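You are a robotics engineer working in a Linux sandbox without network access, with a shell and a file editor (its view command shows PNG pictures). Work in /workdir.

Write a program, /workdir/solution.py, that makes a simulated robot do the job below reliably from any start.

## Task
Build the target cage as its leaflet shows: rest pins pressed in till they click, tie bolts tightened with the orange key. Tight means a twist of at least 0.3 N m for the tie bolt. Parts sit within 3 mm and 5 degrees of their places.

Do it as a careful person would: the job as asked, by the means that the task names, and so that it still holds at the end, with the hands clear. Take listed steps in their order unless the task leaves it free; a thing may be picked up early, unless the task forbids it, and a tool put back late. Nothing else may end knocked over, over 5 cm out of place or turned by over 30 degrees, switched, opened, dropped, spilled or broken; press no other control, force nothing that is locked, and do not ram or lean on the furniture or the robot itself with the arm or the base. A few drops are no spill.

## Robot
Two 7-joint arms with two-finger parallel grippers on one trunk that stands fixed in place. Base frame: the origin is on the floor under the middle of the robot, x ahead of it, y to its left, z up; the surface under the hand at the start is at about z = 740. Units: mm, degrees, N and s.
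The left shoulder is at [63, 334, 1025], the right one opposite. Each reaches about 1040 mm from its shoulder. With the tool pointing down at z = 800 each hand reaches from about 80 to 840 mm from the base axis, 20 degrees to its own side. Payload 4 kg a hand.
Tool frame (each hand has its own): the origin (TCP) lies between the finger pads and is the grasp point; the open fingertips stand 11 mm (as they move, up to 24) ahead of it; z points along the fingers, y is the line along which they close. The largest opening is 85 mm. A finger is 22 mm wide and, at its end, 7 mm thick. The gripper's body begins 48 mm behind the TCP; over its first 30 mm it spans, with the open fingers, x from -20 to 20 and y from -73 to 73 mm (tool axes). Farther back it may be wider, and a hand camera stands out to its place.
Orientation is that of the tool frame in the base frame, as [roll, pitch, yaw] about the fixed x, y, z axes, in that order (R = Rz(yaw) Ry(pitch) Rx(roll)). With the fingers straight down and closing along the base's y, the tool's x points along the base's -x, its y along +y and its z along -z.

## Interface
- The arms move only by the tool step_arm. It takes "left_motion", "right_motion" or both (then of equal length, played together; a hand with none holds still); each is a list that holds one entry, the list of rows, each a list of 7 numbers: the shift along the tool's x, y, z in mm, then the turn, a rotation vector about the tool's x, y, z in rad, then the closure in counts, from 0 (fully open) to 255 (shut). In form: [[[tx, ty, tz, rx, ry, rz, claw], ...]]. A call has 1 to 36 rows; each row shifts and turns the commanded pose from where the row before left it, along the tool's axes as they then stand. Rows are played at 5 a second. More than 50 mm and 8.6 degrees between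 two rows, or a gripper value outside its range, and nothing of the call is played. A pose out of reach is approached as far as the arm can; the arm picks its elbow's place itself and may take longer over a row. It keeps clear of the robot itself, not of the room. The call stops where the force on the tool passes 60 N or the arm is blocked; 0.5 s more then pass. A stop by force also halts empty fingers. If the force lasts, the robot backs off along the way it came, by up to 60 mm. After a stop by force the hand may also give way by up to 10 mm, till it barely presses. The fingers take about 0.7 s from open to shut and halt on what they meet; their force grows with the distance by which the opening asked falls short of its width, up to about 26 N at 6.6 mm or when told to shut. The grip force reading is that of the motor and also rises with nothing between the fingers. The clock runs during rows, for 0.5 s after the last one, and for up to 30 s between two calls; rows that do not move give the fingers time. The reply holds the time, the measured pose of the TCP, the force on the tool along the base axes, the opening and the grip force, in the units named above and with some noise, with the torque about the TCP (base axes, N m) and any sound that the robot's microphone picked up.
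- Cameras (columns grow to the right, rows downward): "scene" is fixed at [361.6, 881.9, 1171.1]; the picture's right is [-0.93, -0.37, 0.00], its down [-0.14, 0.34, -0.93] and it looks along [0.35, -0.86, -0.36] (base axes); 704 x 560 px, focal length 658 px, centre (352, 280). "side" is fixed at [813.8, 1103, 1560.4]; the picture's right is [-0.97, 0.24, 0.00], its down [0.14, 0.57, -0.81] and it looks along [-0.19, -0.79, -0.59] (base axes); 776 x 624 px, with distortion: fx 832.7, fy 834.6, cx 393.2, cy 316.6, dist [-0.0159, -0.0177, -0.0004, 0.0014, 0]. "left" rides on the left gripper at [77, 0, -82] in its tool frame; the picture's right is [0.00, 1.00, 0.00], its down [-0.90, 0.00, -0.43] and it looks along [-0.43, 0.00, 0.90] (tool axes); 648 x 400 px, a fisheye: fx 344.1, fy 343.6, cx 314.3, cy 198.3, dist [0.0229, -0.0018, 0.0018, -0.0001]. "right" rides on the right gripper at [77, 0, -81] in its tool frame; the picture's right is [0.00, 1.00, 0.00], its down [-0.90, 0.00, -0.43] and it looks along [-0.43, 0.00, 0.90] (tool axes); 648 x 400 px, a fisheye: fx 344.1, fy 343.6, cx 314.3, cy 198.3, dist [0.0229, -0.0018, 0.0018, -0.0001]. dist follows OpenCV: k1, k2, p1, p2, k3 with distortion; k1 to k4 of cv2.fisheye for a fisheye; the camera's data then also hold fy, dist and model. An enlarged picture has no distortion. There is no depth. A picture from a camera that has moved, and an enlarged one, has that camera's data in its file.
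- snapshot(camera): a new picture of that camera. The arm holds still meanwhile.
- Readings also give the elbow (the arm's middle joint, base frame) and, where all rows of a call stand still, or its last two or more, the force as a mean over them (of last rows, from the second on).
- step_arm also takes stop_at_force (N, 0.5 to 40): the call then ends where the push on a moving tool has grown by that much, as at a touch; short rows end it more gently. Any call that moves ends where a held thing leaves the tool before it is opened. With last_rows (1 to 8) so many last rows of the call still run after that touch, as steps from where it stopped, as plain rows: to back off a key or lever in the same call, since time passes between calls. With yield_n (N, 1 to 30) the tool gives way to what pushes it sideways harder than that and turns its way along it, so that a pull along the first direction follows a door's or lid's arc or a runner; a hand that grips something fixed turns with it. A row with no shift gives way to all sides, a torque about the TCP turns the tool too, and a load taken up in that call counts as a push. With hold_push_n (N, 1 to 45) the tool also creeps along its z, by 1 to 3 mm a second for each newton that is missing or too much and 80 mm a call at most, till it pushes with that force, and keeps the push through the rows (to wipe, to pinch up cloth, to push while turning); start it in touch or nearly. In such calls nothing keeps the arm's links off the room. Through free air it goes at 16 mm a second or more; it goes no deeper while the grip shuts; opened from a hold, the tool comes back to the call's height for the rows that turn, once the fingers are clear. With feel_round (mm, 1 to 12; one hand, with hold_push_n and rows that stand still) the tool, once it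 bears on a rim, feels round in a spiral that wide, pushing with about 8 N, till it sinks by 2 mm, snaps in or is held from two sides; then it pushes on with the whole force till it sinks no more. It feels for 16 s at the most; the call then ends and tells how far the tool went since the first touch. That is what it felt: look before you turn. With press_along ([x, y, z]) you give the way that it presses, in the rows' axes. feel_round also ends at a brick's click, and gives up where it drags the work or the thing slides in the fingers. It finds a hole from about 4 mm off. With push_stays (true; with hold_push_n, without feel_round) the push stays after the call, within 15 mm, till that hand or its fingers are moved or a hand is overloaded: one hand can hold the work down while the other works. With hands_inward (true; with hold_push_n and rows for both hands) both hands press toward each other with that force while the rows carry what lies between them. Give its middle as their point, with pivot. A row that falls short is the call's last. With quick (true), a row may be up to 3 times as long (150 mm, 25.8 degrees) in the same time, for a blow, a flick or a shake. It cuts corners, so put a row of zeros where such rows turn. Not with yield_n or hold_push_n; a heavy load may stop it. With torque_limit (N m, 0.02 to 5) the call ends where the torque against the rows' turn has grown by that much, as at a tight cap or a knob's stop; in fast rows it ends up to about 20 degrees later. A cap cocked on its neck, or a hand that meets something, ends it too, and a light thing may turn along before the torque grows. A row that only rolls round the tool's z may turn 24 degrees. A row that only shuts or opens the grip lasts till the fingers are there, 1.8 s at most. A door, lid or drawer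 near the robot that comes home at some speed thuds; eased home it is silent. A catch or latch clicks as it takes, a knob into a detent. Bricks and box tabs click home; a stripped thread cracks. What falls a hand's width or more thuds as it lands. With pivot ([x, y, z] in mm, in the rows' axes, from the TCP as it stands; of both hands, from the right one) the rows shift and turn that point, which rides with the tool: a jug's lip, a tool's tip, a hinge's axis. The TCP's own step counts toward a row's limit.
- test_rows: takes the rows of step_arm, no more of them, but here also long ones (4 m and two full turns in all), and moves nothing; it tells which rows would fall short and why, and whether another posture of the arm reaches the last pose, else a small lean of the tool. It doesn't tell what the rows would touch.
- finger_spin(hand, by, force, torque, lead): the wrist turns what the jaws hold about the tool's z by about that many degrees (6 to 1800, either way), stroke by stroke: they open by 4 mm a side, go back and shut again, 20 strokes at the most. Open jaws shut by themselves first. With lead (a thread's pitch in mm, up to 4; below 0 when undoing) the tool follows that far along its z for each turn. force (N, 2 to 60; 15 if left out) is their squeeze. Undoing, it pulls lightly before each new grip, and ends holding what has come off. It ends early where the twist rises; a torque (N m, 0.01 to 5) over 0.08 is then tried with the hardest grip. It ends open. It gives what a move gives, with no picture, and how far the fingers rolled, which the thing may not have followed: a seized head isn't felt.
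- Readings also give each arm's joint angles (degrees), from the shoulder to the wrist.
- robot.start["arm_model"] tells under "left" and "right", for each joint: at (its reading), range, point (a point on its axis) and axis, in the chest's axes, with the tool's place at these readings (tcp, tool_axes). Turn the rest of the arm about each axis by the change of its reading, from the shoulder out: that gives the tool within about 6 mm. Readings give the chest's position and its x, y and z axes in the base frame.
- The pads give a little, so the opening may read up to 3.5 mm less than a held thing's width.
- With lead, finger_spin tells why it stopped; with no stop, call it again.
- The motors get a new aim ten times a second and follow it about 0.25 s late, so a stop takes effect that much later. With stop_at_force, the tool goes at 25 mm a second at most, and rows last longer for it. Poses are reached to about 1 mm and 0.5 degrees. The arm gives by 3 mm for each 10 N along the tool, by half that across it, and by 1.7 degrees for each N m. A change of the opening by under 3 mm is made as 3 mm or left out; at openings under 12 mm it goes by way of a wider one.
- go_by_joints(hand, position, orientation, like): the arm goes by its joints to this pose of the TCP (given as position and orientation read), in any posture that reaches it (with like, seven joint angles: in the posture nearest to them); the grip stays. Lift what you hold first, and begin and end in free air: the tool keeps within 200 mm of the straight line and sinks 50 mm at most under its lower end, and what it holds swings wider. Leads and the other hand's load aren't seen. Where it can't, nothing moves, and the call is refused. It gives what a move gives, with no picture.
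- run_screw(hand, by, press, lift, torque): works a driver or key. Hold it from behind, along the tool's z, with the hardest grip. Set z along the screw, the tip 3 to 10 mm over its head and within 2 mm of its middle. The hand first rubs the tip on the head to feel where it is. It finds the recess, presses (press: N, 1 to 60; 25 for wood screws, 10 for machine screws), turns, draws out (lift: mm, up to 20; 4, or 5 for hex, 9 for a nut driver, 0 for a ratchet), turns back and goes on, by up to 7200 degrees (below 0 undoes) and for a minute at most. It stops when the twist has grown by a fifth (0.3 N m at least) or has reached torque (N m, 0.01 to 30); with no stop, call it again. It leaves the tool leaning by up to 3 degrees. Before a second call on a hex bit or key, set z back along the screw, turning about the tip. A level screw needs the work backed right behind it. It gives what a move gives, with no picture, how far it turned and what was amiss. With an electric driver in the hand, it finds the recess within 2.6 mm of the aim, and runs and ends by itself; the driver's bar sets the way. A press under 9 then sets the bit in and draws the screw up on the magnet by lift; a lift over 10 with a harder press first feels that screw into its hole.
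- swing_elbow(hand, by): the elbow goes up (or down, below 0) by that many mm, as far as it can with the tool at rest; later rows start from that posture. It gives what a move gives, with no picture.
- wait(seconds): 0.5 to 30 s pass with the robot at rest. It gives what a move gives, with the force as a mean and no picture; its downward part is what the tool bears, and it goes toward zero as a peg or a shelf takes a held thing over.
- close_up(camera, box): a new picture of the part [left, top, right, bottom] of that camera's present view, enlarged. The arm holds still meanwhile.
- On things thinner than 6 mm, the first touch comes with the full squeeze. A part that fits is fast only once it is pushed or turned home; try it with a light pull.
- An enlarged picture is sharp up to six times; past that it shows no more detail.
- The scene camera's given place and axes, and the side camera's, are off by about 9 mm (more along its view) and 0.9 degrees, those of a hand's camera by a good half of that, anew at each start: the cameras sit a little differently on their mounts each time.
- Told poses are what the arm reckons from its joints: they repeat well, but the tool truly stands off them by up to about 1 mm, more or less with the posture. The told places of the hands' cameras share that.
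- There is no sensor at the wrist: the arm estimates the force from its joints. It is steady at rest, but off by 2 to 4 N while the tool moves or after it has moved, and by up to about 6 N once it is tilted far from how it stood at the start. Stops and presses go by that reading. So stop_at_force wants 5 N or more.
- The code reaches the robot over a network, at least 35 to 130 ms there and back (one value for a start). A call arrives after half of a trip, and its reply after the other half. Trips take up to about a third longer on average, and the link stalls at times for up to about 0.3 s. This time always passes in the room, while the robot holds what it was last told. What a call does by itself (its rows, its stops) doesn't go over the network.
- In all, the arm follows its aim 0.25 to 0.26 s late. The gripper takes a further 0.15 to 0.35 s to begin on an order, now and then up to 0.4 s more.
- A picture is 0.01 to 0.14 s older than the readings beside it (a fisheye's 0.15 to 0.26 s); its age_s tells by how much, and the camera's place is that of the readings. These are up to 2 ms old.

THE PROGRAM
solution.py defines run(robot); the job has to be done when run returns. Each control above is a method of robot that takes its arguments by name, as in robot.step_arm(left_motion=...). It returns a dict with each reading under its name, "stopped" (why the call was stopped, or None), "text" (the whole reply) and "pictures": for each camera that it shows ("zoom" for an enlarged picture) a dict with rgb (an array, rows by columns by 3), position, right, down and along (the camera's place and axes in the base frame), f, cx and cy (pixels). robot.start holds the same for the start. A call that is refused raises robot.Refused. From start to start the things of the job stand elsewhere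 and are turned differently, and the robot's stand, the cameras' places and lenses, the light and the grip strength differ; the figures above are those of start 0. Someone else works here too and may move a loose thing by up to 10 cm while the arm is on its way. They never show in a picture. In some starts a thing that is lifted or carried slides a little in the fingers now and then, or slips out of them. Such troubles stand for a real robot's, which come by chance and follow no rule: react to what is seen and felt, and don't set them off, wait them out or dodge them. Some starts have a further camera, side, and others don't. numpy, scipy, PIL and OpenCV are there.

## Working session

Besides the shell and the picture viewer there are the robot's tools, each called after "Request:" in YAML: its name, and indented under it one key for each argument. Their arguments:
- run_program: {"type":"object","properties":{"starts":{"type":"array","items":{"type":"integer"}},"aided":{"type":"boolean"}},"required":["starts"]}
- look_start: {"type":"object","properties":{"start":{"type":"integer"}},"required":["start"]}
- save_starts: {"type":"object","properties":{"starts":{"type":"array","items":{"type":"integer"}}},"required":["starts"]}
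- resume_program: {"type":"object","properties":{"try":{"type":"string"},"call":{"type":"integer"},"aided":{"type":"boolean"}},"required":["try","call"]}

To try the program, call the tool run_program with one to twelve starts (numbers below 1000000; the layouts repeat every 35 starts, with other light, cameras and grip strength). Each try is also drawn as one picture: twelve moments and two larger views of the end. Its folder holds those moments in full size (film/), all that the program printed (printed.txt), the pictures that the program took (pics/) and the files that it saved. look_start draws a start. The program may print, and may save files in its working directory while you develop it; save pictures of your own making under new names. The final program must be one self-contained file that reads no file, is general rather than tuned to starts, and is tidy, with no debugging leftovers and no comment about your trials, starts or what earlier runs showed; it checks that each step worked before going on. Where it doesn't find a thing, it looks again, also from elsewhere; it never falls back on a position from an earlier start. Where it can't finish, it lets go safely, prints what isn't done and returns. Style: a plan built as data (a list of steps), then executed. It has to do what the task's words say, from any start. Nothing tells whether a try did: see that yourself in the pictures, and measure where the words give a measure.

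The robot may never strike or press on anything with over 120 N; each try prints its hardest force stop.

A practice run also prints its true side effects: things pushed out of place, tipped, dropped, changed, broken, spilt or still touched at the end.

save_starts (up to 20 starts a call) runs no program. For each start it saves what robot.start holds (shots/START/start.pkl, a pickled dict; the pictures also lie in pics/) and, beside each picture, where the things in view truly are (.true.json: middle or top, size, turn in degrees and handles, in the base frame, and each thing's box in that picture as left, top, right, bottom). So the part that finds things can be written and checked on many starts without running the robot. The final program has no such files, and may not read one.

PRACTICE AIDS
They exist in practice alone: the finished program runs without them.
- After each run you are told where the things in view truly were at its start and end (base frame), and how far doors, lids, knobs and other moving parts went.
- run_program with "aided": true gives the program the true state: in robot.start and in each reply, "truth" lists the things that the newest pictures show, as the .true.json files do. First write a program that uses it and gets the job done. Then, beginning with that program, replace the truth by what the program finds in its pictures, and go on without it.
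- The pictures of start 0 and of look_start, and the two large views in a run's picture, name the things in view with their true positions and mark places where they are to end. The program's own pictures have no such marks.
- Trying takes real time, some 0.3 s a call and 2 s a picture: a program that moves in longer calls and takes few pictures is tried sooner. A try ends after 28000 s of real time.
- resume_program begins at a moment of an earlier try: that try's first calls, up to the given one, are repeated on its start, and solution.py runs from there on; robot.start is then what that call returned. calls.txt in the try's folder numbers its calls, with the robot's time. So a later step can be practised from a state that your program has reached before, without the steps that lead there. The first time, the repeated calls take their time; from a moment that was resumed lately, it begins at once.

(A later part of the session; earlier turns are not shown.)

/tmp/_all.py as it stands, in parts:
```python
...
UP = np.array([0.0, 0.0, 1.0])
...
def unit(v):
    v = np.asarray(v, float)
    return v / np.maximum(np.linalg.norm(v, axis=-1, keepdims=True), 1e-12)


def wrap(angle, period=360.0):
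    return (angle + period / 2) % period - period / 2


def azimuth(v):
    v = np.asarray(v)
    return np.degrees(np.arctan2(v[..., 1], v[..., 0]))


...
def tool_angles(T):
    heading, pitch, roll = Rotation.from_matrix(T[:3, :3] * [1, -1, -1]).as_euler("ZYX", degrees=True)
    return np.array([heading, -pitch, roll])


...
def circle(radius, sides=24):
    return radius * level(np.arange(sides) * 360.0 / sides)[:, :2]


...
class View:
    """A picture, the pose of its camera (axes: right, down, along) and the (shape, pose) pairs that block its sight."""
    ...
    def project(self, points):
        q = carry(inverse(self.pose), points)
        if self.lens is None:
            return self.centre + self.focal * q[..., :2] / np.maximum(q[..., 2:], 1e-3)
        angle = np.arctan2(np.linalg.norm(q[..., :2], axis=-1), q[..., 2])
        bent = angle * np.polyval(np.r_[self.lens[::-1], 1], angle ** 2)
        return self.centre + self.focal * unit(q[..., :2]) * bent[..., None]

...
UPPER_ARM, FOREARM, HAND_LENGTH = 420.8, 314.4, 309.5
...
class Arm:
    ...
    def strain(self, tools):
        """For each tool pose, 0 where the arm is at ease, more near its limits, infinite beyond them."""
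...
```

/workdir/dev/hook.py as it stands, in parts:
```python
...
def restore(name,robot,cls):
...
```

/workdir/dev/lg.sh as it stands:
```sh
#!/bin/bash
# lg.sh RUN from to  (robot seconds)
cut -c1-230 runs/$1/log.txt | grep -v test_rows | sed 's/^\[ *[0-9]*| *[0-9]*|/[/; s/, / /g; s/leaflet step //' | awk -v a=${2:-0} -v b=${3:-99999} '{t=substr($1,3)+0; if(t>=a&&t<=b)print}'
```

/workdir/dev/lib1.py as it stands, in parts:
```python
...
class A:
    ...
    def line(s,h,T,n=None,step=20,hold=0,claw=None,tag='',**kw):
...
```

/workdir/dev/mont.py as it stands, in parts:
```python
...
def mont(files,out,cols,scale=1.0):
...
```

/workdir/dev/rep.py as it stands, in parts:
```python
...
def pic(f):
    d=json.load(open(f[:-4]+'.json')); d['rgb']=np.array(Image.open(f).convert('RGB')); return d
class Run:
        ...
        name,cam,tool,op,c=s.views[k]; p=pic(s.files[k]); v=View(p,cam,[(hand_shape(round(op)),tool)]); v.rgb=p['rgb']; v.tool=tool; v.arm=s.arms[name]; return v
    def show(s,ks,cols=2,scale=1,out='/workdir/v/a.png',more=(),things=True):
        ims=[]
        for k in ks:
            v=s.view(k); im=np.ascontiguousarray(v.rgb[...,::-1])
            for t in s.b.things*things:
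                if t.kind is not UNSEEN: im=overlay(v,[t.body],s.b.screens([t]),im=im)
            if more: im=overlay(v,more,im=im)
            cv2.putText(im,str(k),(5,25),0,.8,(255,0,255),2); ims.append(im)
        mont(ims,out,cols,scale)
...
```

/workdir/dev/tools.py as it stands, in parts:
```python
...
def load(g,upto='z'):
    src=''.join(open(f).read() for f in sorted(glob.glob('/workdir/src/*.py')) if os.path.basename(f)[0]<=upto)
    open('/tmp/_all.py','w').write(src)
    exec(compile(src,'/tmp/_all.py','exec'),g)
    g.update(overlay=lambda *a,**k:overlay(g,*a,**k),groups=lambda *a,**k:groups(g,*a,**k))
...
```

```bash
cd /workdir; dev/lg.sh 019_start24 200 500 | grep -v "holder plate 0.[89]"
```

```text
[t201|c157|v40] grip 14.8 [0.27 0.49 0.21]
[t206|c161|v41] load rest pin 0.94 91 [0.01 -0.03 -0.04 0.06 -0.05 0.01]
[t206|c162|v42] holder plate 0.79 339 [0.21 -0.12 0.22] -89.26 0.04 | err [0.8 -1.1 0.4] -89.0 0
[t213|c165|v42]   ! step_arm snap None
[t213|c165|v42] lower (0 0) 10.0 4.86 -0.74 [0.12 -0.48] [-3.2 2.8 12.4] snap
[t217|c170|v44] holder plate 0.78 405 [-0.03 0.19 0.22] -89.25 0.04 | err [0.8 -0.9 0.4] -89.0 0
[t217|c170|v44] inspect rest pin 0.92 98 [0.56 0.08 0.06 -0.27 -0.27 0.82]
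[t217|c170|v44] STEP 3: post 1 of 4
[t222|c176|v45] take post left 20.0 0.93 104 [0.04 -0.76 0.15 -0.35 -0.33 4.04] | err [1.1 -0.1 -1.2] 134.0 0
[t228|c179|v45] grip 22.0 [0.11 0.08 -0.37]
[t234|c183|v46] load post 0.79 109 [0.42 0.14 -0.36 -0.15 0.12 -0.03] | err [0.6 -0.7 -0.4] 151.0 0
[t238|c186|v47] lower (0 0) 7.0 -0.23 -0.23 [-0.31 -0.09] [-0.4 3.0 4.3] 
[t242|c191|v49] inspect post 0.92 103 [0.12 0.17 0.47 -0.25 0.3 -0.57] | err [0.6 -0.9 1.2] 150.0 0
[t242|c191|v49] STEP 3: post 2 of 4
[t248|c197|v50] take post left 25.0 0.91 93 [0.39 -0.74 0.24 -0.39 -0.49 2.32] | err [1.1 -1.6 -0.4] -179.0 0
[t254|c200|v50] grip 22.0 [-0.2 -0.26 -0.31]
[t260|c204|v51] load post 0.95 92 [-0.18 0.18 -0.65 0.03 0.06 -0.0] | err [1.7 -0.6 1.0] 91.0 0
[t264|c207|v52] lower (0 0) 7.0 0.59 0.59 [-0.63 -0.78] [-2.3 1.2 5.6] 
[t268|c212|v54] inspect post 0.9 90 [0.03 0.05 0.53 0.14 -0.69 0.48] | err [0.8 -1.0 1.3] 91.0 0
[t268|c212|v54] STEP 3: post 3 of 4
[t272|c218|v55] take post left 15.0 0.92 186 [0.5 -0.5 0.41 -0.03 -0.06 -1.86] | err [1.1 -0.8 -0.5] -6.0 0
[t279|c221|v55] grip 22.0 [-0.87 -0.76 -0.38]
[t283|c225|v56] load post 0.86 123 [-0.26 0.93 -0.58 -0.19 0.12 -0.02] | err [1.6 -0.5 1.2] 31.0 0
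[t287|c228|v57] lower (0 0) 7.0 0.22 0.22 [-0.46 -0.5] [-3.2 0.6 6.0] 
[t292|c233|v59] inspect post 0.97 176 [-0.45 0.37 0.73 -0.05 -0.03 0.17] | err [1.0 -0.4 1.4] 31.0 0
[t292|c233|v59] STEP 3: post 4 of 4
[t300|c256|v60] take post left 45.0 0.68 67 [-2.25 -1.9 0.21 0.08 -0.13 -6.6] | err [0.8 -1.2 -3.2] 135.0 0
[t306|c259|v60] grip 22.0 [0.39 0.2 0.07]
[t315|c263|v61] load post 0.82 81 [3.33 0.08 -3.83 0.06 0.2 0.05] | err [1.4 0.0 2.2] 31.0 0
[t315|c264|v62] holder plate 0.75 132 [0.23 0.85 -0.02] -89.2 0.01 | err [1.4 -0.6 0.1] -89.0 0
[t322|c267|v62] lower (0 0) 7.0 2.22 2.12 [-0.17 -0.18] [-4.7 2.2 12.9] 
[t326|c272|v64] holder plate 0.66 219 [-0.25 -0.18 -0.09] -89.11 0.0 | err [1.1 -0.8 0.1] -89.0 0
[t326|c272|v64] inspect post 1.0 102 [0.23 -0.06 0.57 -0.8 0.19 0.39] | err [1.6 -1.4 1.1] 31.0 0
[t326|c272|v64] STEP 4: long bar 1 of 2
[t329|c276|v65] take long bar left 25.0 0.97 262 [0.54 -0.63 0.37 -0.39 -0.05 -0.03] | err [1.7 -1.0 -0.1] -81.0 0
[t334|c279|v65] grip 24.1 [-0.43 -0.23 -0.14]
[t339|c283|v66] load long bar 0.98 198 [0.31 0.55 0.06 0.07 0.15 -0.06] | err [2.2 -1.1 0.3] -89.0 0
[t343|c286|v67] lower (0 0) 7.0 -0.18 -0.18 [-0.15 0.03] [-1.0 0.6 3.1] 
[t347|c291|v69] inspect long bar 0.97 255 [0.4 0.2 -0.03 -0.12 0.39 -0.18] | err [1.4 -1.1 0.1] -89.0 0
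[t347|c291|v69] STEP 4: long bar 2 of 2
[t351|c295|v70] take long bar left 20.0 0.95 272 [1.07 -0.86 0.39 -0.31 0.03 0.01] | err [1.7 -1.5 -0.3] -91.0 0
[t356|c298|v70] grip 24.1 [-0.28 0.17 -0.4]
[t360|c302|v71] load long bar 0.98 208 [0.25 0.31 -0.19 -0.07 0.22 0.25] | err [1.3 -0.7 0.3] -89.0 0
[t364|c305|v72] lower (0 0) 7.0 -0.19 -0.19 [0.06 -0.87] [-0.4 -0.4 2.5] 
[t368|c310|v74] inspect long bar 0.99 279 [0.41 -0.39 0.15 -0.24 0.36 0.16] | err [2.1 -1.0 0.2] -89.0 0
[t368|c310|v74] STEP 5: post 1 of 4
[t379|c315|v74] TROUBLE the right arm did not get through: it fell short
[t389|c329|v78] check post [756.7 180.42 753.62] 0.62 1.27
[t389|c329|v78] review 4 False {}
[t389|c329|v78] STEP 5: post 1 of 4
[t394|c333|v79] take post right 25.0 0.72 82 [-1.01 0.61 0.21 -0.61 -0.43 4.02] | err [0.1 -1.0 -1.8] 16.0 0
[t400|c336|v79] grip 22.0 [-0.16 0.24 -0.57]
[t405|c340|v80] load post 0.16 27 [-0.25 0.12 -0.29 0.02 0.23 0.0] | err [2.8 -1.8 -0.5] 31.0 0
[t405|c341|v81] holder plate 0.64 286 [-1.53 -0.86 0.06] -89.51 0.03 | err [-0.2 -0.5 0.2] -89.0 0
[t413|c343|v81] lower (0 0) 7.0 -1.63 -1.63 [-0.38 0.34] [-0.1 -0.2 2.1] 
[t417|c348|v83] holder plate 0.78 400 [0.36 -0.02 -0.06] -89.46 0.0 | err [0.2 -0.5 0.1] -89.0 0
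[t417|c348|v83] inspect post 0.8 83 [0.4 -0.07 0.31 0.18 -1.31 -0.09] | err [0.8 -0.3 0.9] 31.0 0
[t417|c348|v83] STEP 5: post 2 of 4
[t428|c354|v84] take post left -35.0 0.48 102 [1.18 0.24 0.09 -0.04 -0.12 -1.64] | err [1.9 0.7 -2.3] -1.0 77
[t428|c354|v84] TROUBLE the post is not where it was
[t460|c371|v88] review 4 False {}
[t460|c371|v88] STEP 5: post 2 of 4
[t460|c371|v88] TROUBLE there is no way to bring a post to its seat
[t480|c384|v92] review 4 False {}
[t480|c384|v92] STEP 5: post 2 of 4
[t480|c384|v92] TROUBLE there is no way to bring a post to its seat
[t480|c384|v92] GIVE UP dev stop
[t480|c384|v92] end
```

```bash
cd /workdir; dev/lg.sh 019_start3 290 700 | grep -v "holder plate 0.[789]" | grep -v "grip 2[24]" | grep -v "inspect .* 0.[89]" | cut -c1-150
```

```text
[t298|c225|v55] load post 0.3 46 [-0.13 0.09 -0.11 0.07 0.18 0.02] | err [1.2 0.0 0.6] 35.0 0
[t306|c228|v56] lower (0 0) 7.0 0.23 0.23 [-0.09 0.1] [-0.1 1.3 5.6] 
[t310|c233|v58] STEP 3: post 4 of 4
[t314|c237|v59] take post left 15.0 0.96 167 [-1.04 0.23 0.29 0.16 -0.2 -4.38] | err [-0.3 -0.1 -0.4] -131.0 0
[t317|c239|v59] TROUBLE something is in the way of the fingers at the post
[t328|c255|v63] review 4 False {}
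[t328|c255|v63] STEP 3: post 4 of 4
[t332|c259|v64] take post left 15.0 0.97 179 [0.85 -0.92 0.31 0.23 0.03 -0.28] | err [0.5 -1.1 -0.1] -131.0 0
[t343|c266|v65] load post 0.37 55 [-0.32 0.11 -0.27 0.07 0.1 0.01] | err [2.1 -0.4 0.8] 155.0 0
[t351|c269|v66] lower (0 0) 7.0 0.63 0.63 [-0.29 -0.28] [-0.5 0.8 3.0] 
[t355|c274|v68] STEP 4: long bar 1 of 2
[t363|c307|v69] take long bar left -15.0 0.83 256 [-1.14 1.4 0.67 0.13 -0.07 0.02] | err [0.4 1.5 -0.1] -89.0 0
[t375|c314|v70] load long bar 0.19 57 [0.02 -0.04 -0.14 0.0 -0.38 0.01] | err [0.0 -1.3 -0.1] 95.0 0
[t383|c317|v71] lower (0 0) 7.0 6.46 6.46 [-0.05 -0.69] [2.1 1.1 -0.2] 
[t386|c319|v71] lower (1.2 0) 7.0 6.66 6.66 [-0.13 0.02] [1.5 0.0 -0.1] 
[t390|c321|v71] lower (-1.2 0) 7.0 -0.14 -0.14 [-0.77 -0.19] [0.8 -1.2 3.2] 
[t393|c326|v73] STEP 4: long bar 2 of 2
[t416|c417|v74] take long bar right 10.0 0.98 311 [-0.9 -0.15 0.53 0.18 -0.04 -0.13] | err [0.8 -0.2 0.3] -87.0 0
[t425|c424|v75] load long bar 0.97 221 [-0.81 0.26 -0.34 0.03 -0.26 -0.04] | err [1.0 -0.8 0.1] -105.0 0
[t425|c424|v75] TROUBLE the long bar can't be brought to its place as it sits in the fingers
[t449|c446|v79] review 4 False {}
[t449|c446|v79] STEP 4: long bar 2 of 2
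[t454|c450|v80] take long bar right 25.0 0.99 271 [-0.32 -1.14 0.63 0.0 0.02 -0.03] | err [1.0 -0.4 0.1] -105.0 0
[t462|c457|v81] load long bar 0.98 210 [-1.06 -0.29 -0.58 -0.09 -0.43 0.12] | err [0.8 -0.8 0.3] -85.0 0
[t466|c460|v82] lower (0 0) 7.0 6.72 6.72 [0.95 -0.3] [-0.6 0.1 -1.2] 
[t469|c462|v82] lower (1.2 0) 7.0 6.92 6.92 [0.47 -0.29] [-1.1 -0.6 -0.7] 
[t474|c465|v82] lower (-1.2 0) 7.0 3.52 3.52 [0.13 1.19] [-5.0 -1.2 10.5] 
[t479|c468|v82] lower (0 1.2) 7.0 3.22 3.02 [0.85 0.62] [-4.1 -1.7 11.6] 
[t483|c473|v84] inspect long bar 1.0 275 [-0.5 -0.13 0.19 -0.19 -0.37 -0.44] | err [1.5 -1.1 0.2] -85.0 0
[t483|c473|v84] STEP 5: post 1 of 4
[t491|c479|v85] take post left 10.0 0.94 191 [-1.13 -0.61 0.19 0.24 -0.22 7.34] | err [0.1 -0.6 -0.3] 169.0 0
[t501|c486|v86] load post 0.37 54 [0.03 0.16 -0.07 0.02 0.12 0.03] | err [1.2 0.6 1.1] 155.0 0
[t508|c489|v87] lower (0 0) 7.0 0.33 0.33 [-0.33 0.42] [0.5 0.2 5.2] 
[t512|c494|v89] STEP 5: post 2 of 4
[t516|c498|v90] take post left 25.0 0.91 93 [-2.12 -2.19 0.43 -0.19 0.46 1.45] | err [0.8 -1.1 -1.5] 95.0 0
[t526|c505|v91] load post 0.36 37 [-0.17 0.02 -0.08 0.01 0.49 -0.0] | err [1.2 0.3 -0.9] 36.0 0
[t526|c506|v92] holder plate 0.65 216 [-0.67 0.07 -0.18] -84.29 0.04 | err [-0.4 -0.2 -0.1] -85.0 0
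[t534|c508|v92] lower (0 0) 7.0 -0.76 -0.76 [0.06 0.02] [0.0 0.1 4.8] 
[t538|c513|v94] STEP 5: post 3 of 4
[t543|c517|v95] take post left -10.0 0.86 156 [0.16 0.14 -0.22 -0.9 0.12 -0.39] | err [1.2 -0.0 1.2] -32.0 64
[t548|c520|v95] grip 25.2 [-0.23 -0.27 -1.33]
[t556|c524|v96] load post 0.38 38 [0.2 0.17 0.08 0.05 0.2 0.08] | err [1.3 -0.2 2.4] 157.0 1
[t563|c527|v97] lower (0 0) 7.0 8.74 8.74 [0.28 0.4] [2.0 0.4 -0.1] 
[t568|c530|v97] lower (1.2 0) 7.0 1.64 1.44 [-0.12 -0.03] [0.6 2.3 8.6] 
[t572|c535|v99] STEP 5: post 4 of 4
[t588|c603|v100] take short bar right 10.0 0.96 189 [0.06 -0.77 -0.17 0.39 -0.15 0.07] | err [1.1 -0.3 0.4] -101.0 0
[t597|c610|v101] load short bar 0.93 157 [-1.3 -0.92 -0.19 -0.11 0.22 0.15] | err [1.1 -0.3 -0.0] -120.0 0
[t600|c612|v101] lower (0 0) 0.0 0.19 0.19 [0.64 0.17] [-1.1 0.0 4.6] 
[t604|c616|v102] inspect short bar 0.48 125 [1.83 -0.28 -0.07 0.68 1.07 0.16] | err [0.1 -2.1 -0.0] -120.0 0
[t604|c616|v102] TROUBLE the short bar is not where it was put
[t618|c633|v106] review 4 False {}
[t618|c633|v106] STEP 5: post 4 of 4
[t618|c633|v106] TROUBLE there is no way to bring a post to its seat
[t618|c633|v106] GIVE UP dev stop
[t618|c633|v106] end
```

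```bash
cd /workdir; dev/lg.sh 019_start42 100 700 | grep -v "holder plate 0.[789]" | grep -v "grip [12][24]" | grep -v "\(inspect\|take\|load\) .* 0.[89][0-9]* [0-9]" | grep -v "snap" | cut -c1-150; grep -c test_rows runs/019_start42/log.txt;  grep test_rows runs/019_start42/log.txt | sed 's/.*(row [0-9]*: //' | cut -c1-40 | sort | uniq -c | sort -rn | head -12
```

```text
[t109|c77|v21] seat right [-0.3 -0.6 0.0] [-0.1 0.05 0.03] plate [565.4 -37.7 753.4] -89.3 0.05 off [0.0 0.0 0.0] [0.4 0.4]
[t126|c90|v23] seat left [-0.4 0.6 -0.3] [0.11 0.06 0.06] plate [565.6 -37.2 754.2] -89.6 0.13 off [-0.4 1.4 -0.2] [0.7 0.6]
[t126|c90|v23] STEP 2: rest pin 1 of 3
[t156|c164|v25] lower (0 0) 0.0 1.85 1.85 [0.33 0.13] [-0.2 -1.6 -3.7] 
[t159|c168|v26] inspect long bar 1.0 284 [-0.47 -0.54 1.7 0.43 0.08 -0.42] | err [-1.0 -0.2 -0.6] 0.0 0
[t159|c168|v26] STEP 2: rest pin 1 of 3
[t176|c246|v27] take long bar left 20.0 1.0 263 [-0.09 -0.78 -0.24 -0.06 -0.05 -0.28] | err [-0.5 -0.2 -0.5] -86.0 0
[t188|c255|v28] lower (0 0) 0.0 -0.06 -0.06 [0.43 -0.29] [-2.8 3.2 3.4] 
[t191|c259|v29] inspect long bar 1.0 263 [-0.05 -0.64 -0.08 -0.06 -0.14 -0.17] | err [-0.6 0.7 -0.6] -90.0 0
[t191|c259|v29] STEP 2: rest pin 1 of 3
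[t203|c326|v30] take long bar left 20.0 1.0 263 [-0.29 0.09 0.12 -0.07 -0.07 0.0] | err [-0.9 0.7 -0.5] -90.0 0
[t213|c334|v31] lower (0 0) 0.0 -0.02 -0.02 [0.38 0.07] [-3.9 -1.7 2.5] 
[t217|c338|v32] inspect long bar 1.0 263 [-0.32 -0.26 -0.12 -0.04 -0.3 -0.53] | err [-0.9 0.0 -0.7] -90.0 0
[t217|c338|v32] STEP 2: rest pin 1 of 3
[t238|c413|v34] lower (0 0) 0.0 -0.19 -0.19 [-0.4 -0.28] [-3.5 1.2 4.3] 
[t241|c417|v35] inspect long bar 1.0 263 [-0.97 -0.53 -0.12 -0.03 -0.7 -0.04] | err [-0.5 -0.2 -0.7] -90.0 0
[t241|c417|v35] STEP 2: rest pin 1 of 3
[t253|c484|v36] take long bar left 20.0 1.0 262 [-0.09 -0.05 -0.03 -0.06 -0.04 0.01] | err [-0.6 -0.3 -0.7] -90.0 0
[t260|c490|v37] TROUBLE the long bar can't be brought to its place as it sits in the fingers
[t288|c509|v41] review 4 False {}
[t288|c509|v41] STEP 2: rest pin 1 of 3
[t306|c521|v44] holder plate 1.0 224 [-0.77 0.3 -0.1] -89.71 0.04 | err [-1.6 0.1 -0.7] -89.0 0
[t316|c529|v46] holder plate 1.0 228 [-0.34 0.08 -0.2] -89.71 0.03 | err [-1.9 0.1 -0.8] -89.0 0
[t316|c529|v46] inspect rest pin 0.78 91 [0.23 0.18 0.06 -0.48 -0.09 0.48] | err [14.3 0.2 17.8] -89.0 0
[t316|c529|v46] STEP 2: rest pin 2 of 3
[t330|c540|v48] load rest pin 0.62 51 [-0.02 -0.72 -0.06 0.11 0.17 0.01]
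[t340|c549|v51] STEP 2: rest pin 3 of 3
[t364|c569|v56] STEP 3: post 1 of 4
[t374|c576|v57] grip 21.9 [0.23 -0.32 0.12]
[t379|c581|v59] holder plate 1.0 170 [0.65 0.3 0.01] -89.66 0.04 | err [-1.4 0.1 -0.6] -89.0 0
[t383|c583|v59] lower (0 0) 7.0 0.25 0.25 [-0.1 0.25] [-0.4 0.9 1.0] 
[t386|c588|v61] STEP 3: post 2 of 4
[t396|c595|v62] grip 21.9 [-0.83 -0.13 0.19]
[t407|c603|v64] lower (0 0) 7.0 4.2 -3.5 [0.91 0.36] [-0.5 2.5 0.8] 
[t411|c608|v66] STEP 3: post 3 of 4
[t420|c615|v67] grip 21.9 [-0.47 0.08 0.52]
[t430|c622|v69] lower (0 0) 7.0 -1.19 -1.19 [0.09 0.01] [-1.1 0.8 1.3] 
[t433|c627|v71] STEP 3: post 4 of 4
[t443|c634|v72] grip 21.9 [-0.47 0.09 0.94]
[t451|c641|v74] lower (0 0) 7.0 -0.57 -0.57 [0.39 0.34] [-0.5 0.2 0.9] 
[t455|c646|v76] STEP 4: long bar 1 of 2
[t458|c650|v77] take long bar left 15.0 1.0 282 [-0.16 -0.09 0.19 0.05 0.05 -0.08] | err [-1.2 -0.3 -0.4] 0.0 0
[t472|c660|v79] lower (0 0) 7.0 -0.25 -0.25 [-0.05 -0.1] [-1.7 0.7 2.1] 
[t476|c665|v81] STEP 4: long bar 2 of 2
[t492|c679|v84] lower (0 0) 7.0 0.01 0.01 [0.42 0.19] [-0.5 1.9 0.7] 
[t495|c684|v86] STEP 5: post 1 of 4
[t507|c691|v87] grip 21.9 [-0.59 0.22 1.23]
[t512|c695|v88] load post 0.74 101 [1.04 -0.67 0.25 -0.13 -0.3 -0.04] | err [-1.3 -0.0 -0.9] -90.0 0
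[t516|c698|v89] lower (0 0) 7.0 -0.16 -0.16 [0.48 0.28] [-1.5 -0.1 -0.4] 
[t520|c703|v91] STEP 5: post 2 of 4
[t530|c710|v92] grip 21.9 [-0.06 -0.13 1.46]
[t538|c717|v94] lower (0 0) 7.0 0.14 0.14 [0.3 0.07] [-1.3 -0.6 -0.6] 
[t541|c722|v96] inspect post 0.76 131 [-0.06 -0.22 0.37 -0.21 -0.18 -0.05] | err [-1.2 -0.4 0.4] -90.0 0
[t541|c722|v96] STEP 5: post 3 of 4
[t552|c729|v97] grip 21.9 [-0.02 0.85 1.97]
[t560|c736|v99] lower (0 0) 7.0 0.21 0.21 [0.28 -0.06] [1.7 1.1 1.2] 
[t564|c741|v101] STEP 5: post 4 of 4
[t573|c748|v102] grip 21.9 [-0.23 0.08 2.17]
[t581|c755|v104] lower (0 0) 7.0 0.29 0.29 [0.47 0.12] [-0.6 0.3 1.5] 
[t584|c760|v106] STEP 6: short bar 1 of 2
[t589|c764|v107] STEP 6: short bar 1 of 2
[t608|c778|v110] lower (0 0) 7.0 -0.07 -0.07 [0.25 -0.16] [0.5 -1.8 -2.6] 
[t611|c783|v112] STEP 6: short bar 2 of 2
[t611|c783|v112] TROUBLE there is no way to bring a short bar to its seat
[t629|c800|v116] review 4 False {}
[t629|c800|v116] STEP 6: short bar 2 of 2
[t629|c800|v116] TROUBLE there is no way to bring a short bar to its seat
[t647|c817|v120] review 4 False {}
[t647|c817|v120] STEP 6: short bar 2 of 2
[t647|c817|v120] TROUBLE there is no way to bring a short bar to its seat
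[t647|c817|v120] GIVE UP dev stop
[t647|c817|v120] end
342
    326 joint 1 at its end (1 is at the shoulder
     13 joint 7 at its end (1 is at the shoulder
      1 j
      1 [ 288|  39|t159|c236|v26]   test_rows: l
      1 [ 286|  38|t159|c235|v26]   test_rows: l
```

```bash
cd /workdir; python3 - <<'E'
import pickle,numpy as np
np.set_printoptions(precision=2,suppress=True,linewidth=170)
s=pickle.load(open('shots/7/start.pkl','rb'))
for side in ('left','right'):
    m=s['arm_model'][side]; print(side,{k:v for k,v in m.items() if k!='joints'})
    for j in m.get('joints',[]): print('  ',j)
print(s['chest position'],s['chest axes'])
E
grep test_rows runs/019_start42/log.txt | cut -c1-200 | awk 'NR%40==1'; for s in 1 24 3; do grep test_rows runs/019_start$s/log.txt | sed 's/.*test_rows: \([a-z]*\).*(row [0-9]*: /\1 /' | cut -c1-40 | sort | uniq -c | sort -rn | head -8; done; cat dev/e7.py | head -30
```

```text
left {'at': [-15.03, 24.78, -38.17, 91.99, 16.09, 68.8, 153.51], 'range': [[-175.0, 175.0], [-126.0, 126.0], [-175.0, 175.0], [2.0, 145.0], [-175.0, 175.0], [-117.0, 117.0], [-175.0, 175.0]], 'point': [[60.0, 330.0, -128.4], [58.6, 335.2, 0.0], [142.1, 364.2, 191.0], [225.1, 381.3, 383.7], [397.0, 289.0, 310.1], [485.4, 244.8, 271.9], [485.4, 244.5, 104.4]], 'axis': [[0.0, 0.0, -1.0], [-0.2594, 0.9658, 0.0], [0.4048, 0.1087, 0.9079], [0.338, 0.9048, -0.259], [0.8351, -0.4153, -0.3608], [0.445, 0.8955, -0.0007], [0.0005, -0.001, -1.0]], 'slides': [False, False, False, False, False, False, False], 'tcp': [485.5, 244.4, -37.6], 'tool_axes': [[-1.0, -0.0011, -0.0005], [-0.0011, 1.0, -0.001], [0.0005, -0.001, -1.0]]}
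right {'at': [-22.4, 33.05, -61.62, 84.12, 29.15, 80.01, 139.67], 'range': [[-175.0, 175.0], [-126.0, 126.0], [-175.0, 175.0], [2.0, 145.0], [-175.0, 175.0], [-117.0, 117.0], [-175.0, 175.0]], 'point': [[60.0, -330.0, -128.4], [58.0, -335.0, 0.0], [161.6, -384.6, 176.3], [264.5, -423.7, 355.7], [418.0, -286.4, 322.9], [497.5, -218.8, 304.7], [497.6, -218.6, 137.3]], 'axis': [[0.0, 0.0, 1.0], [0.3811, 0.9245, 0.0], [-0.5042, 0.2079, -0.8382], [-0.5006, 0.7205, 0.4798], [-0.7517, -0.6367, 0.172], [-0.6464, 0.763, 0.0], [-0.0011, -0.0009, 1.0]], 'slides': [False, False, False, False, False, False, False], 'tcp': [497.7, -218.4, -4.8], 'tool_axes': [[-1.0, 0.001, -0.0011], [0.001, 1.0, 0.0009], [0.0011, 0.0009, -1.0]]}
[0.1, -0.1, 1025.1] [[1.0, -0.0002, 0.0], [0.0002, 1.0, 0.0], [0.0, 0.0, 1.0]]
[ 149|  20|t88|c67|v19]   test_rows: right hand would fall short: row 14, 15, 16, 17, 18, 19 (row 14: joint 7 at its end (1 is at the shoulder); short by 5.0 mm and 4.
[ 197|  25|t126|c121|v23]   test_rows: left hand would fall short: row 4, 5, 6, 7, 8, 9, 12, 13 (row 4: joint 1 at its end (1 is at the shoulder); short by 20.0 mm and 3
[ 245|  32|t159|c178|v26]   test_rows: left hand would fall short: row 9, 10, 11, 12, 13, 14, 15, 17 (row 9: joint 1 at its end (1 is at the shoulder); short by 8.0 mm a
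[ 269|  35|t159|c218|v26]   test_rows: left hand would fall short: row 7, 8, 9, 10, 11, 12, 14 (row 7: joint 1 at its end (1 is at the shoulder); short by 31.0 mm and 5.
[ 335|  41|t191|c275|v29]   test_rows: left hand would fall short: row 3, 4, 5, 6, 8 (row 3: joint 1 at its end (1 is at the shoulder); short by 22.0 mm and 3.0 degrees;
[ 354|  43|t191|c315|v29]   test_rows: left hand would fall short: row 3, 4, 5, 6, 7, 8, 10 (row 3: joint 1 at its end (1 is at the shoulder); short by 20.0 mm and 3.0 d
[ 399|  48|t217|c371|v32]   test_rows: left hand would fall short: row 3, 4, 5, 6, 7, 9 (row 3: joint 1 at its end (1 is at the shoulder); short by 20.0 mm and 2.0 degre
[ 442|  53|t241|c427|v35]   test_rows: left hand would fall short: row 3, 4, 5, 6, 8 (row 3: joint 1 at its end (1 is at the shoulder); short by 21.0 mm and 2.0 degrees;
[ 462|  55|t241|c467|v35]   test_rows: left hand would fall short: row 3, 4, 5, 6, 7, 9 (row 3: joint 1 at its end (1 is at the shoulder); short by 20.0 mm and 2.0 degre
      6 left joint 7 at its end (1 is at the sho
      2 right joint 7 at its end (1 is at the sh
     33 left joint 7 at its end (1 is at the sho
      1 right joint 7 at its end (1 is at the sh
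    134 left joint 7 at its end (1 is at the sho
     26 left joint 7 at its end (1 is at th
      8 right joint 7 at its end (1 is at the sh
      8 left joint 6, 7 at its end (1 is at the 
      7 left joint 7 at its end (1 is a
      3 left joint 7 at its end (1 is at the
      3 left joint 7 at its end (1 is at 
      2 left joint 7 at its end (1 is at the 

import pickle,time
PLATE_PATTERN=[(GREY,14,[circle(7)+h for h in CORNER_HOLES]),(GREY,14,[circle(3.5)+h for h in PIN_HOLES]),(WARM,14,[rectangle(50,2)+(0,-49)])]
def run(robot):
    bench=Bench(); arms=[Arm(robot,n) for n in ('right','left')]; t0=time.time(); LOG=[]
    for c in ('right','left','side','scene'):
        if c not in robot.start['pictures']: continue
        v=View(robot.start['pictures'][c]); sc,T=Chart([v],(600,0),700,cell=3).peaks(PLATE_PATTERN,740,range(0,360,5),1)[0]
        f=fit_shape(PLATE.shape,raised(T,14),[v],spread(5,10,1,3),5)
        if f.support>.6: break
    print(c,round(f.support,2),f.pose[:3,3].round(1),round(time.time()-t0,1))
    plate=bench.add(PLATE,upright((*f.pose[:2,3],754),yaw_of(f.pose))); bench.table=740.
    out=azimuth(plate.pose[:3,3]); F=upright((*plate.pose[:2,3],740),out); bench.add(UNSEEN,F); relief=bench.relief()
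    def go(arm,goals):
        for goal in itertools.islice(goals,6):
            r=route(arm,arm.aim,goal,relief,hand_points(85))
            if r and arm.can_follow(r[1]):
                ok=arm.glide(r[1])
                if not ok: print('glide failed',arm.reading['stopped'],twist_between(goal,arm.tool).round(2))
                return ok
            print('no route' if not r else 'cannot follow',goal[:3,3].round(),tool_angles(goal).round())
        print('none')
    V0=View.__init__
    def init(self,picture,camera=None,screens=()):
        V0(self,picture,camera,screens); self.picture=picture
    View.__init__=init
    def keep(arm,view,tag): LOG.append(dict(arm=arm.name,tag=tag,picture=view.picture,tool=view.screens[0][1]@np.eye(4),offset=arm.offset,read={k:v for k,v in arm.reading.items() if k.startswith(arm.name)}))
    go(arms[1],[arms[1].rest])
    for arm in arms:
        if np.linalg.norm((plate.pose[:3,3]-arm.shoulder)[:2])>900: continue
```

```bash
cd /workdir/dev; cat > t25.py <<'E'
from rep import *
for run in sys.argv[1:]:
    last={}
    for f in sorted(glob.glob(f'/workdir/runs/{run}/ck*.pkl'),key=lambda f:int(f.split('ck')[-1][:-4])):
        L=restore(f,None,Fitter)
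        for a in L.arms:
            q=np.array(a.reading[a.name+'_joint angles'])
            if a.name in last and np.allclose(q,last[a.name],atol=1): continue
            last[a.name]=q; T=a.tool; w=T[:3,3]-HAND_LENGTH*T[:3,2]; e=np.array(a.reading[a.name+'_elbow']); o=unit(w-a.shoulder); le=unit(np.cross(UP,o))
            d=e-a.shoulder; sw=np.degrees(np.arctan2(d@le,d@np.cross(o,le)))
            print(f.split('ck')[-1][:-4],a.name[0],q.round().astype(int),T[:3,3].round().astype(int),tool_angles(T)[:2].round(),'reach %.0f swivel %.0f strain %.2f'%(np.linalg.norm(w-a.shoulder),sw,a.strain(T[None])[0]),'rel %.0f'%wrap(tool_angles(T)[0]-azimuth(w-a.shoulder)))
E
python3 t25.py 019_start42 019_start3
```

```text
90 r [  54   20  110  102  161  -85 -152] [ 330 -479 1081] [-30.  -0.] reach 475 swivel 34 strain 0.00 rel -1
90 l [167 -91  87 126 128  84 -78] [505   7 809] [-36.  40.] reach 352 swivel 93 strain 0.09 rel 0
168 l [154 -69  96 114  88  76 -88] [522 182 814] [-0. 15.] reach 418 swivel 71 strain 0.00 rel 22
259 l [172 -80  89 114  87  68 -17] [385 -34 798] [-90.  20.] reach 419 swivel 84 strain 0.00 rel -51
509 l [ 98  40  41  82  11  61 -86] [ 365 -130  974] [16. 35.] reach 567 swivel -26 strain 0.13 rel 92
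529 l [37 49  3 74 -2 47 -4] [578 -36 826] [-30.  10.] reach 589 swivel -1 strain 0.00 rel 7
549 l [ 48  51  13  70  -5  52 -39] [551 -72 826] [0. 9.] reach 605 swivel -9 strain 0.00 rel 43
569 l [ 42  42   8  90   0  34 -22] [549  -4 827] [-14.  15.] reach 527 swivel -4 strain 0.00 rel 23
588 l [ 42  53   2  63   3  50 -13] [ 598 -116  845] [-30.  15.] reach 630 swivel -0 strain 0.02 rel 12
608 l [27 45 -2 79  1 46  1] [598  44 845] [-30.  10.] reach 569 swivel 2 strain 0.00 rel -2
627 l [ 45  50   0  68   4  53 -17] [ 529 -117  845] [-30.  10.] reach 612 swivel 1 strain 0.00 rel 16
646 l [30 38 -3 94  3 39 -4] [525  43 845] [-30.  10.] reach 507 swivel 3 strain 0.00 rel 3
665 l [ 15  54 -29  63  12  59  53] [601 -35 861] [-90.  15.] reach 624 swivel 24 strain 0.01 rel -62
684 l [ 20  47 -26  76  14  54  44] [528 -38 859] [-89.  10.] reach 580 swivel 20 strain 0.00 rel -55
703 l [ 42  49   3  58   1  58 -11] [ 597 -116  907] [-30.  15.] reach 646 swivel -1 strain 0.06 rel 12
722 l [ 44  45  22  67  -8  65 -56] [597  40 908] [30. 10.] reach 616 swivel -15 strain 0.00 rel 64
741 l [ 32  50 -19  59   7  66  44] [ 529 -117  907] [-90.  10.] reach 640 swivel 16 strain 0.04 rel -49
760 l [32 43  0 68 -1 74 -2] [528  40 907] [-30.  -5.] reach 610 swivel 1 strain 0.00 rel 3
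764 l [ -4  45 -32 106  -5  26  78] [481  75 802] [-91.  25.] reach 444 swivel 23 strain 0.07 rel -74
783 l [  58   40   -3   86 -125  -45   83] [ 524 -120  923] [-0. 40.] reach 541 swivel 3 strain 0.01 rel 60
800 l [  68   46   -2   71 -140  -69   73] [ 431 -153  920] [21. 35.] reach 604 swivel 2 strain 0.04 rel 90
817 l [  64   47  -10   71 -135  -71   70] [ 431 -153  918] [21. 35.] reach 603 swivel 9 strain 0.04 rel 90
95 r [  41   36  118  102  148  -96 -132] [ 330 -481 1080] [-30.  -0.] reach 475 swivel 59 strain 0.00 rel -1
95 l [  17   68  -55   57 -109  -81   73] [655  25 832] [42. 20.] reach 645 swivel 51 strain 0.06 rel 78
115 l [  -3   72  -71   63 -107  -69  147] [706  66 827] [-25.  15.] reach 623 swivel 66 strain 0.01 rel -3
119 l [  20   70  -74   70 -107  -70  145] [ 499 -172  844] [-53.  15.] reach 601 swivel 66 strain 0.00 rel -4
141 l [  -6   67  -67   74 -106  -67  126] [673  95 827] [-10.  15.] reach 584 swivel 60 strain 0.00 rel 13
154 l [  -2   66  -64   72 -107  -69  111] [674  94 827] [ 5. 15.] reach 594 swivel 57 strain 0.00 rel 30
175 l [   7   67  -61   68 -103  -68  104] [678  27 827] [ 6. 20.] reach 606 swivel 55 strain 0.00 rel 38
194 l [ -11   69  -70   66 -111  -69  154] [717 147 846] [-24.  15.] reach 613 swivel 64 strain 0.00 rel -10
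214 l [   4   70  -67   62 -103  -60  140] [731 -10 846] [-24.  25.] reach 629 swivel 62 strain 0.01 rel 4
233 l [ -13   66  -71   77 -112  -70  145] [645 140 845] [-24.  10.] reach 573 swivel 62 strain 0.00 rel -6
255 l [   5   46  -67  110 -114  -92   24] [428 187 918] [57. 35.] reach 424 swivel 45 strain 0.30 rel 105
274 l [  5  74 -80  63 -99 -77 137] [661 -18 846] [-24.  15.] reach 626 swivel 74 strain 0.01 rel 7
326 l [   1   77  -78   35 -119  -85   49] [729  68 860] [ 96. -15.] reach 698 swivel 76 strain 1.01 rel 111
446 r [  46   52   69   78  105 -104  -52] [533 -34 976] [109.  35.] reach 581 swivel 52 strain 0.05 rel 95
446 l [ -78   56 -126  100 -132 -113  109] [ 330  480 1079] [30.  0.] reach 474 swivel 92 strain 0.00 rel 1
473 r [ 42  69  64  50  97 -89 -81] [657  55 862] [96. 26.] reach 669 swivel 58 strain 0.20 rel 73
494 r [  39   39  119  102  146  -98 -128] [ 330 -480 1080] [-30.   0.] reach 475 swivel 64 strain 0.00 rel -1
494 l [  -8   72  -86   53 -103  -88  159] [718 147 906] [-24.  10.] reach 655 swivel 80 strain 0.10 rel -9
513 l [  3  72 -83  59 -93 -73 141] [730 -10 906] [-24.  25.] reach 639 swivel 77 strain 0.04 rel 4
535 l [-43  71 -78 106 -98 -21 170] [643 146 905] [-54.  53.] reach 441 swivel 69 strain 0.00 rel -56
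633 r [  40   46   70   90  112 -102  -42] [ 514 -137  975] [102.  35.] reach 528 swivel 48 strain 0.10 rel 99
633 l [ -97   31 -104   99 -150  -89  141] [ 330  480 1081] [30. -0.] reach 476 swivel 46 strain 0.00 rel 1
```

```bash
cd /workdir/dev; grep -l go_by ../runs/019*/calls.txt; grep go_by ../runs/019*/calls.txt | head; cat > t26.py <<'E'
from rep import *
ims=[]
for n in (0,5,9,12,17,21,27,30,34):
    f=f'/workdir/shots/{n}/pics/000_side.png'
    if not os.path.exists(f): f=f.replace('side','scene')
    v=View(pic(f)); im=cv2.imread(f)
    for p in ((423,636,1080),(423,-636,1080)):
        a,b=v.project(np.array([p,(p[0],p[1],740)])).astype(int); cv2.line(im,tuple(a),tuple(b),(0,0,255),2); cv2.circle(im,tuple(a),6,(0,255,0),-1)
    cv2.putText(im,str(n),(5,35),0,1.2,(255,0,255),2); ims.append(cv2.resize(im,(440,350)))
mont(ims,'/workdir/v/a.png',3,1)
E
python3 t26.py
```

```text
../runs/019_start24/calls.txt
../runs/019_start24/calls.txt:357 440.5 s go_by_joints
```

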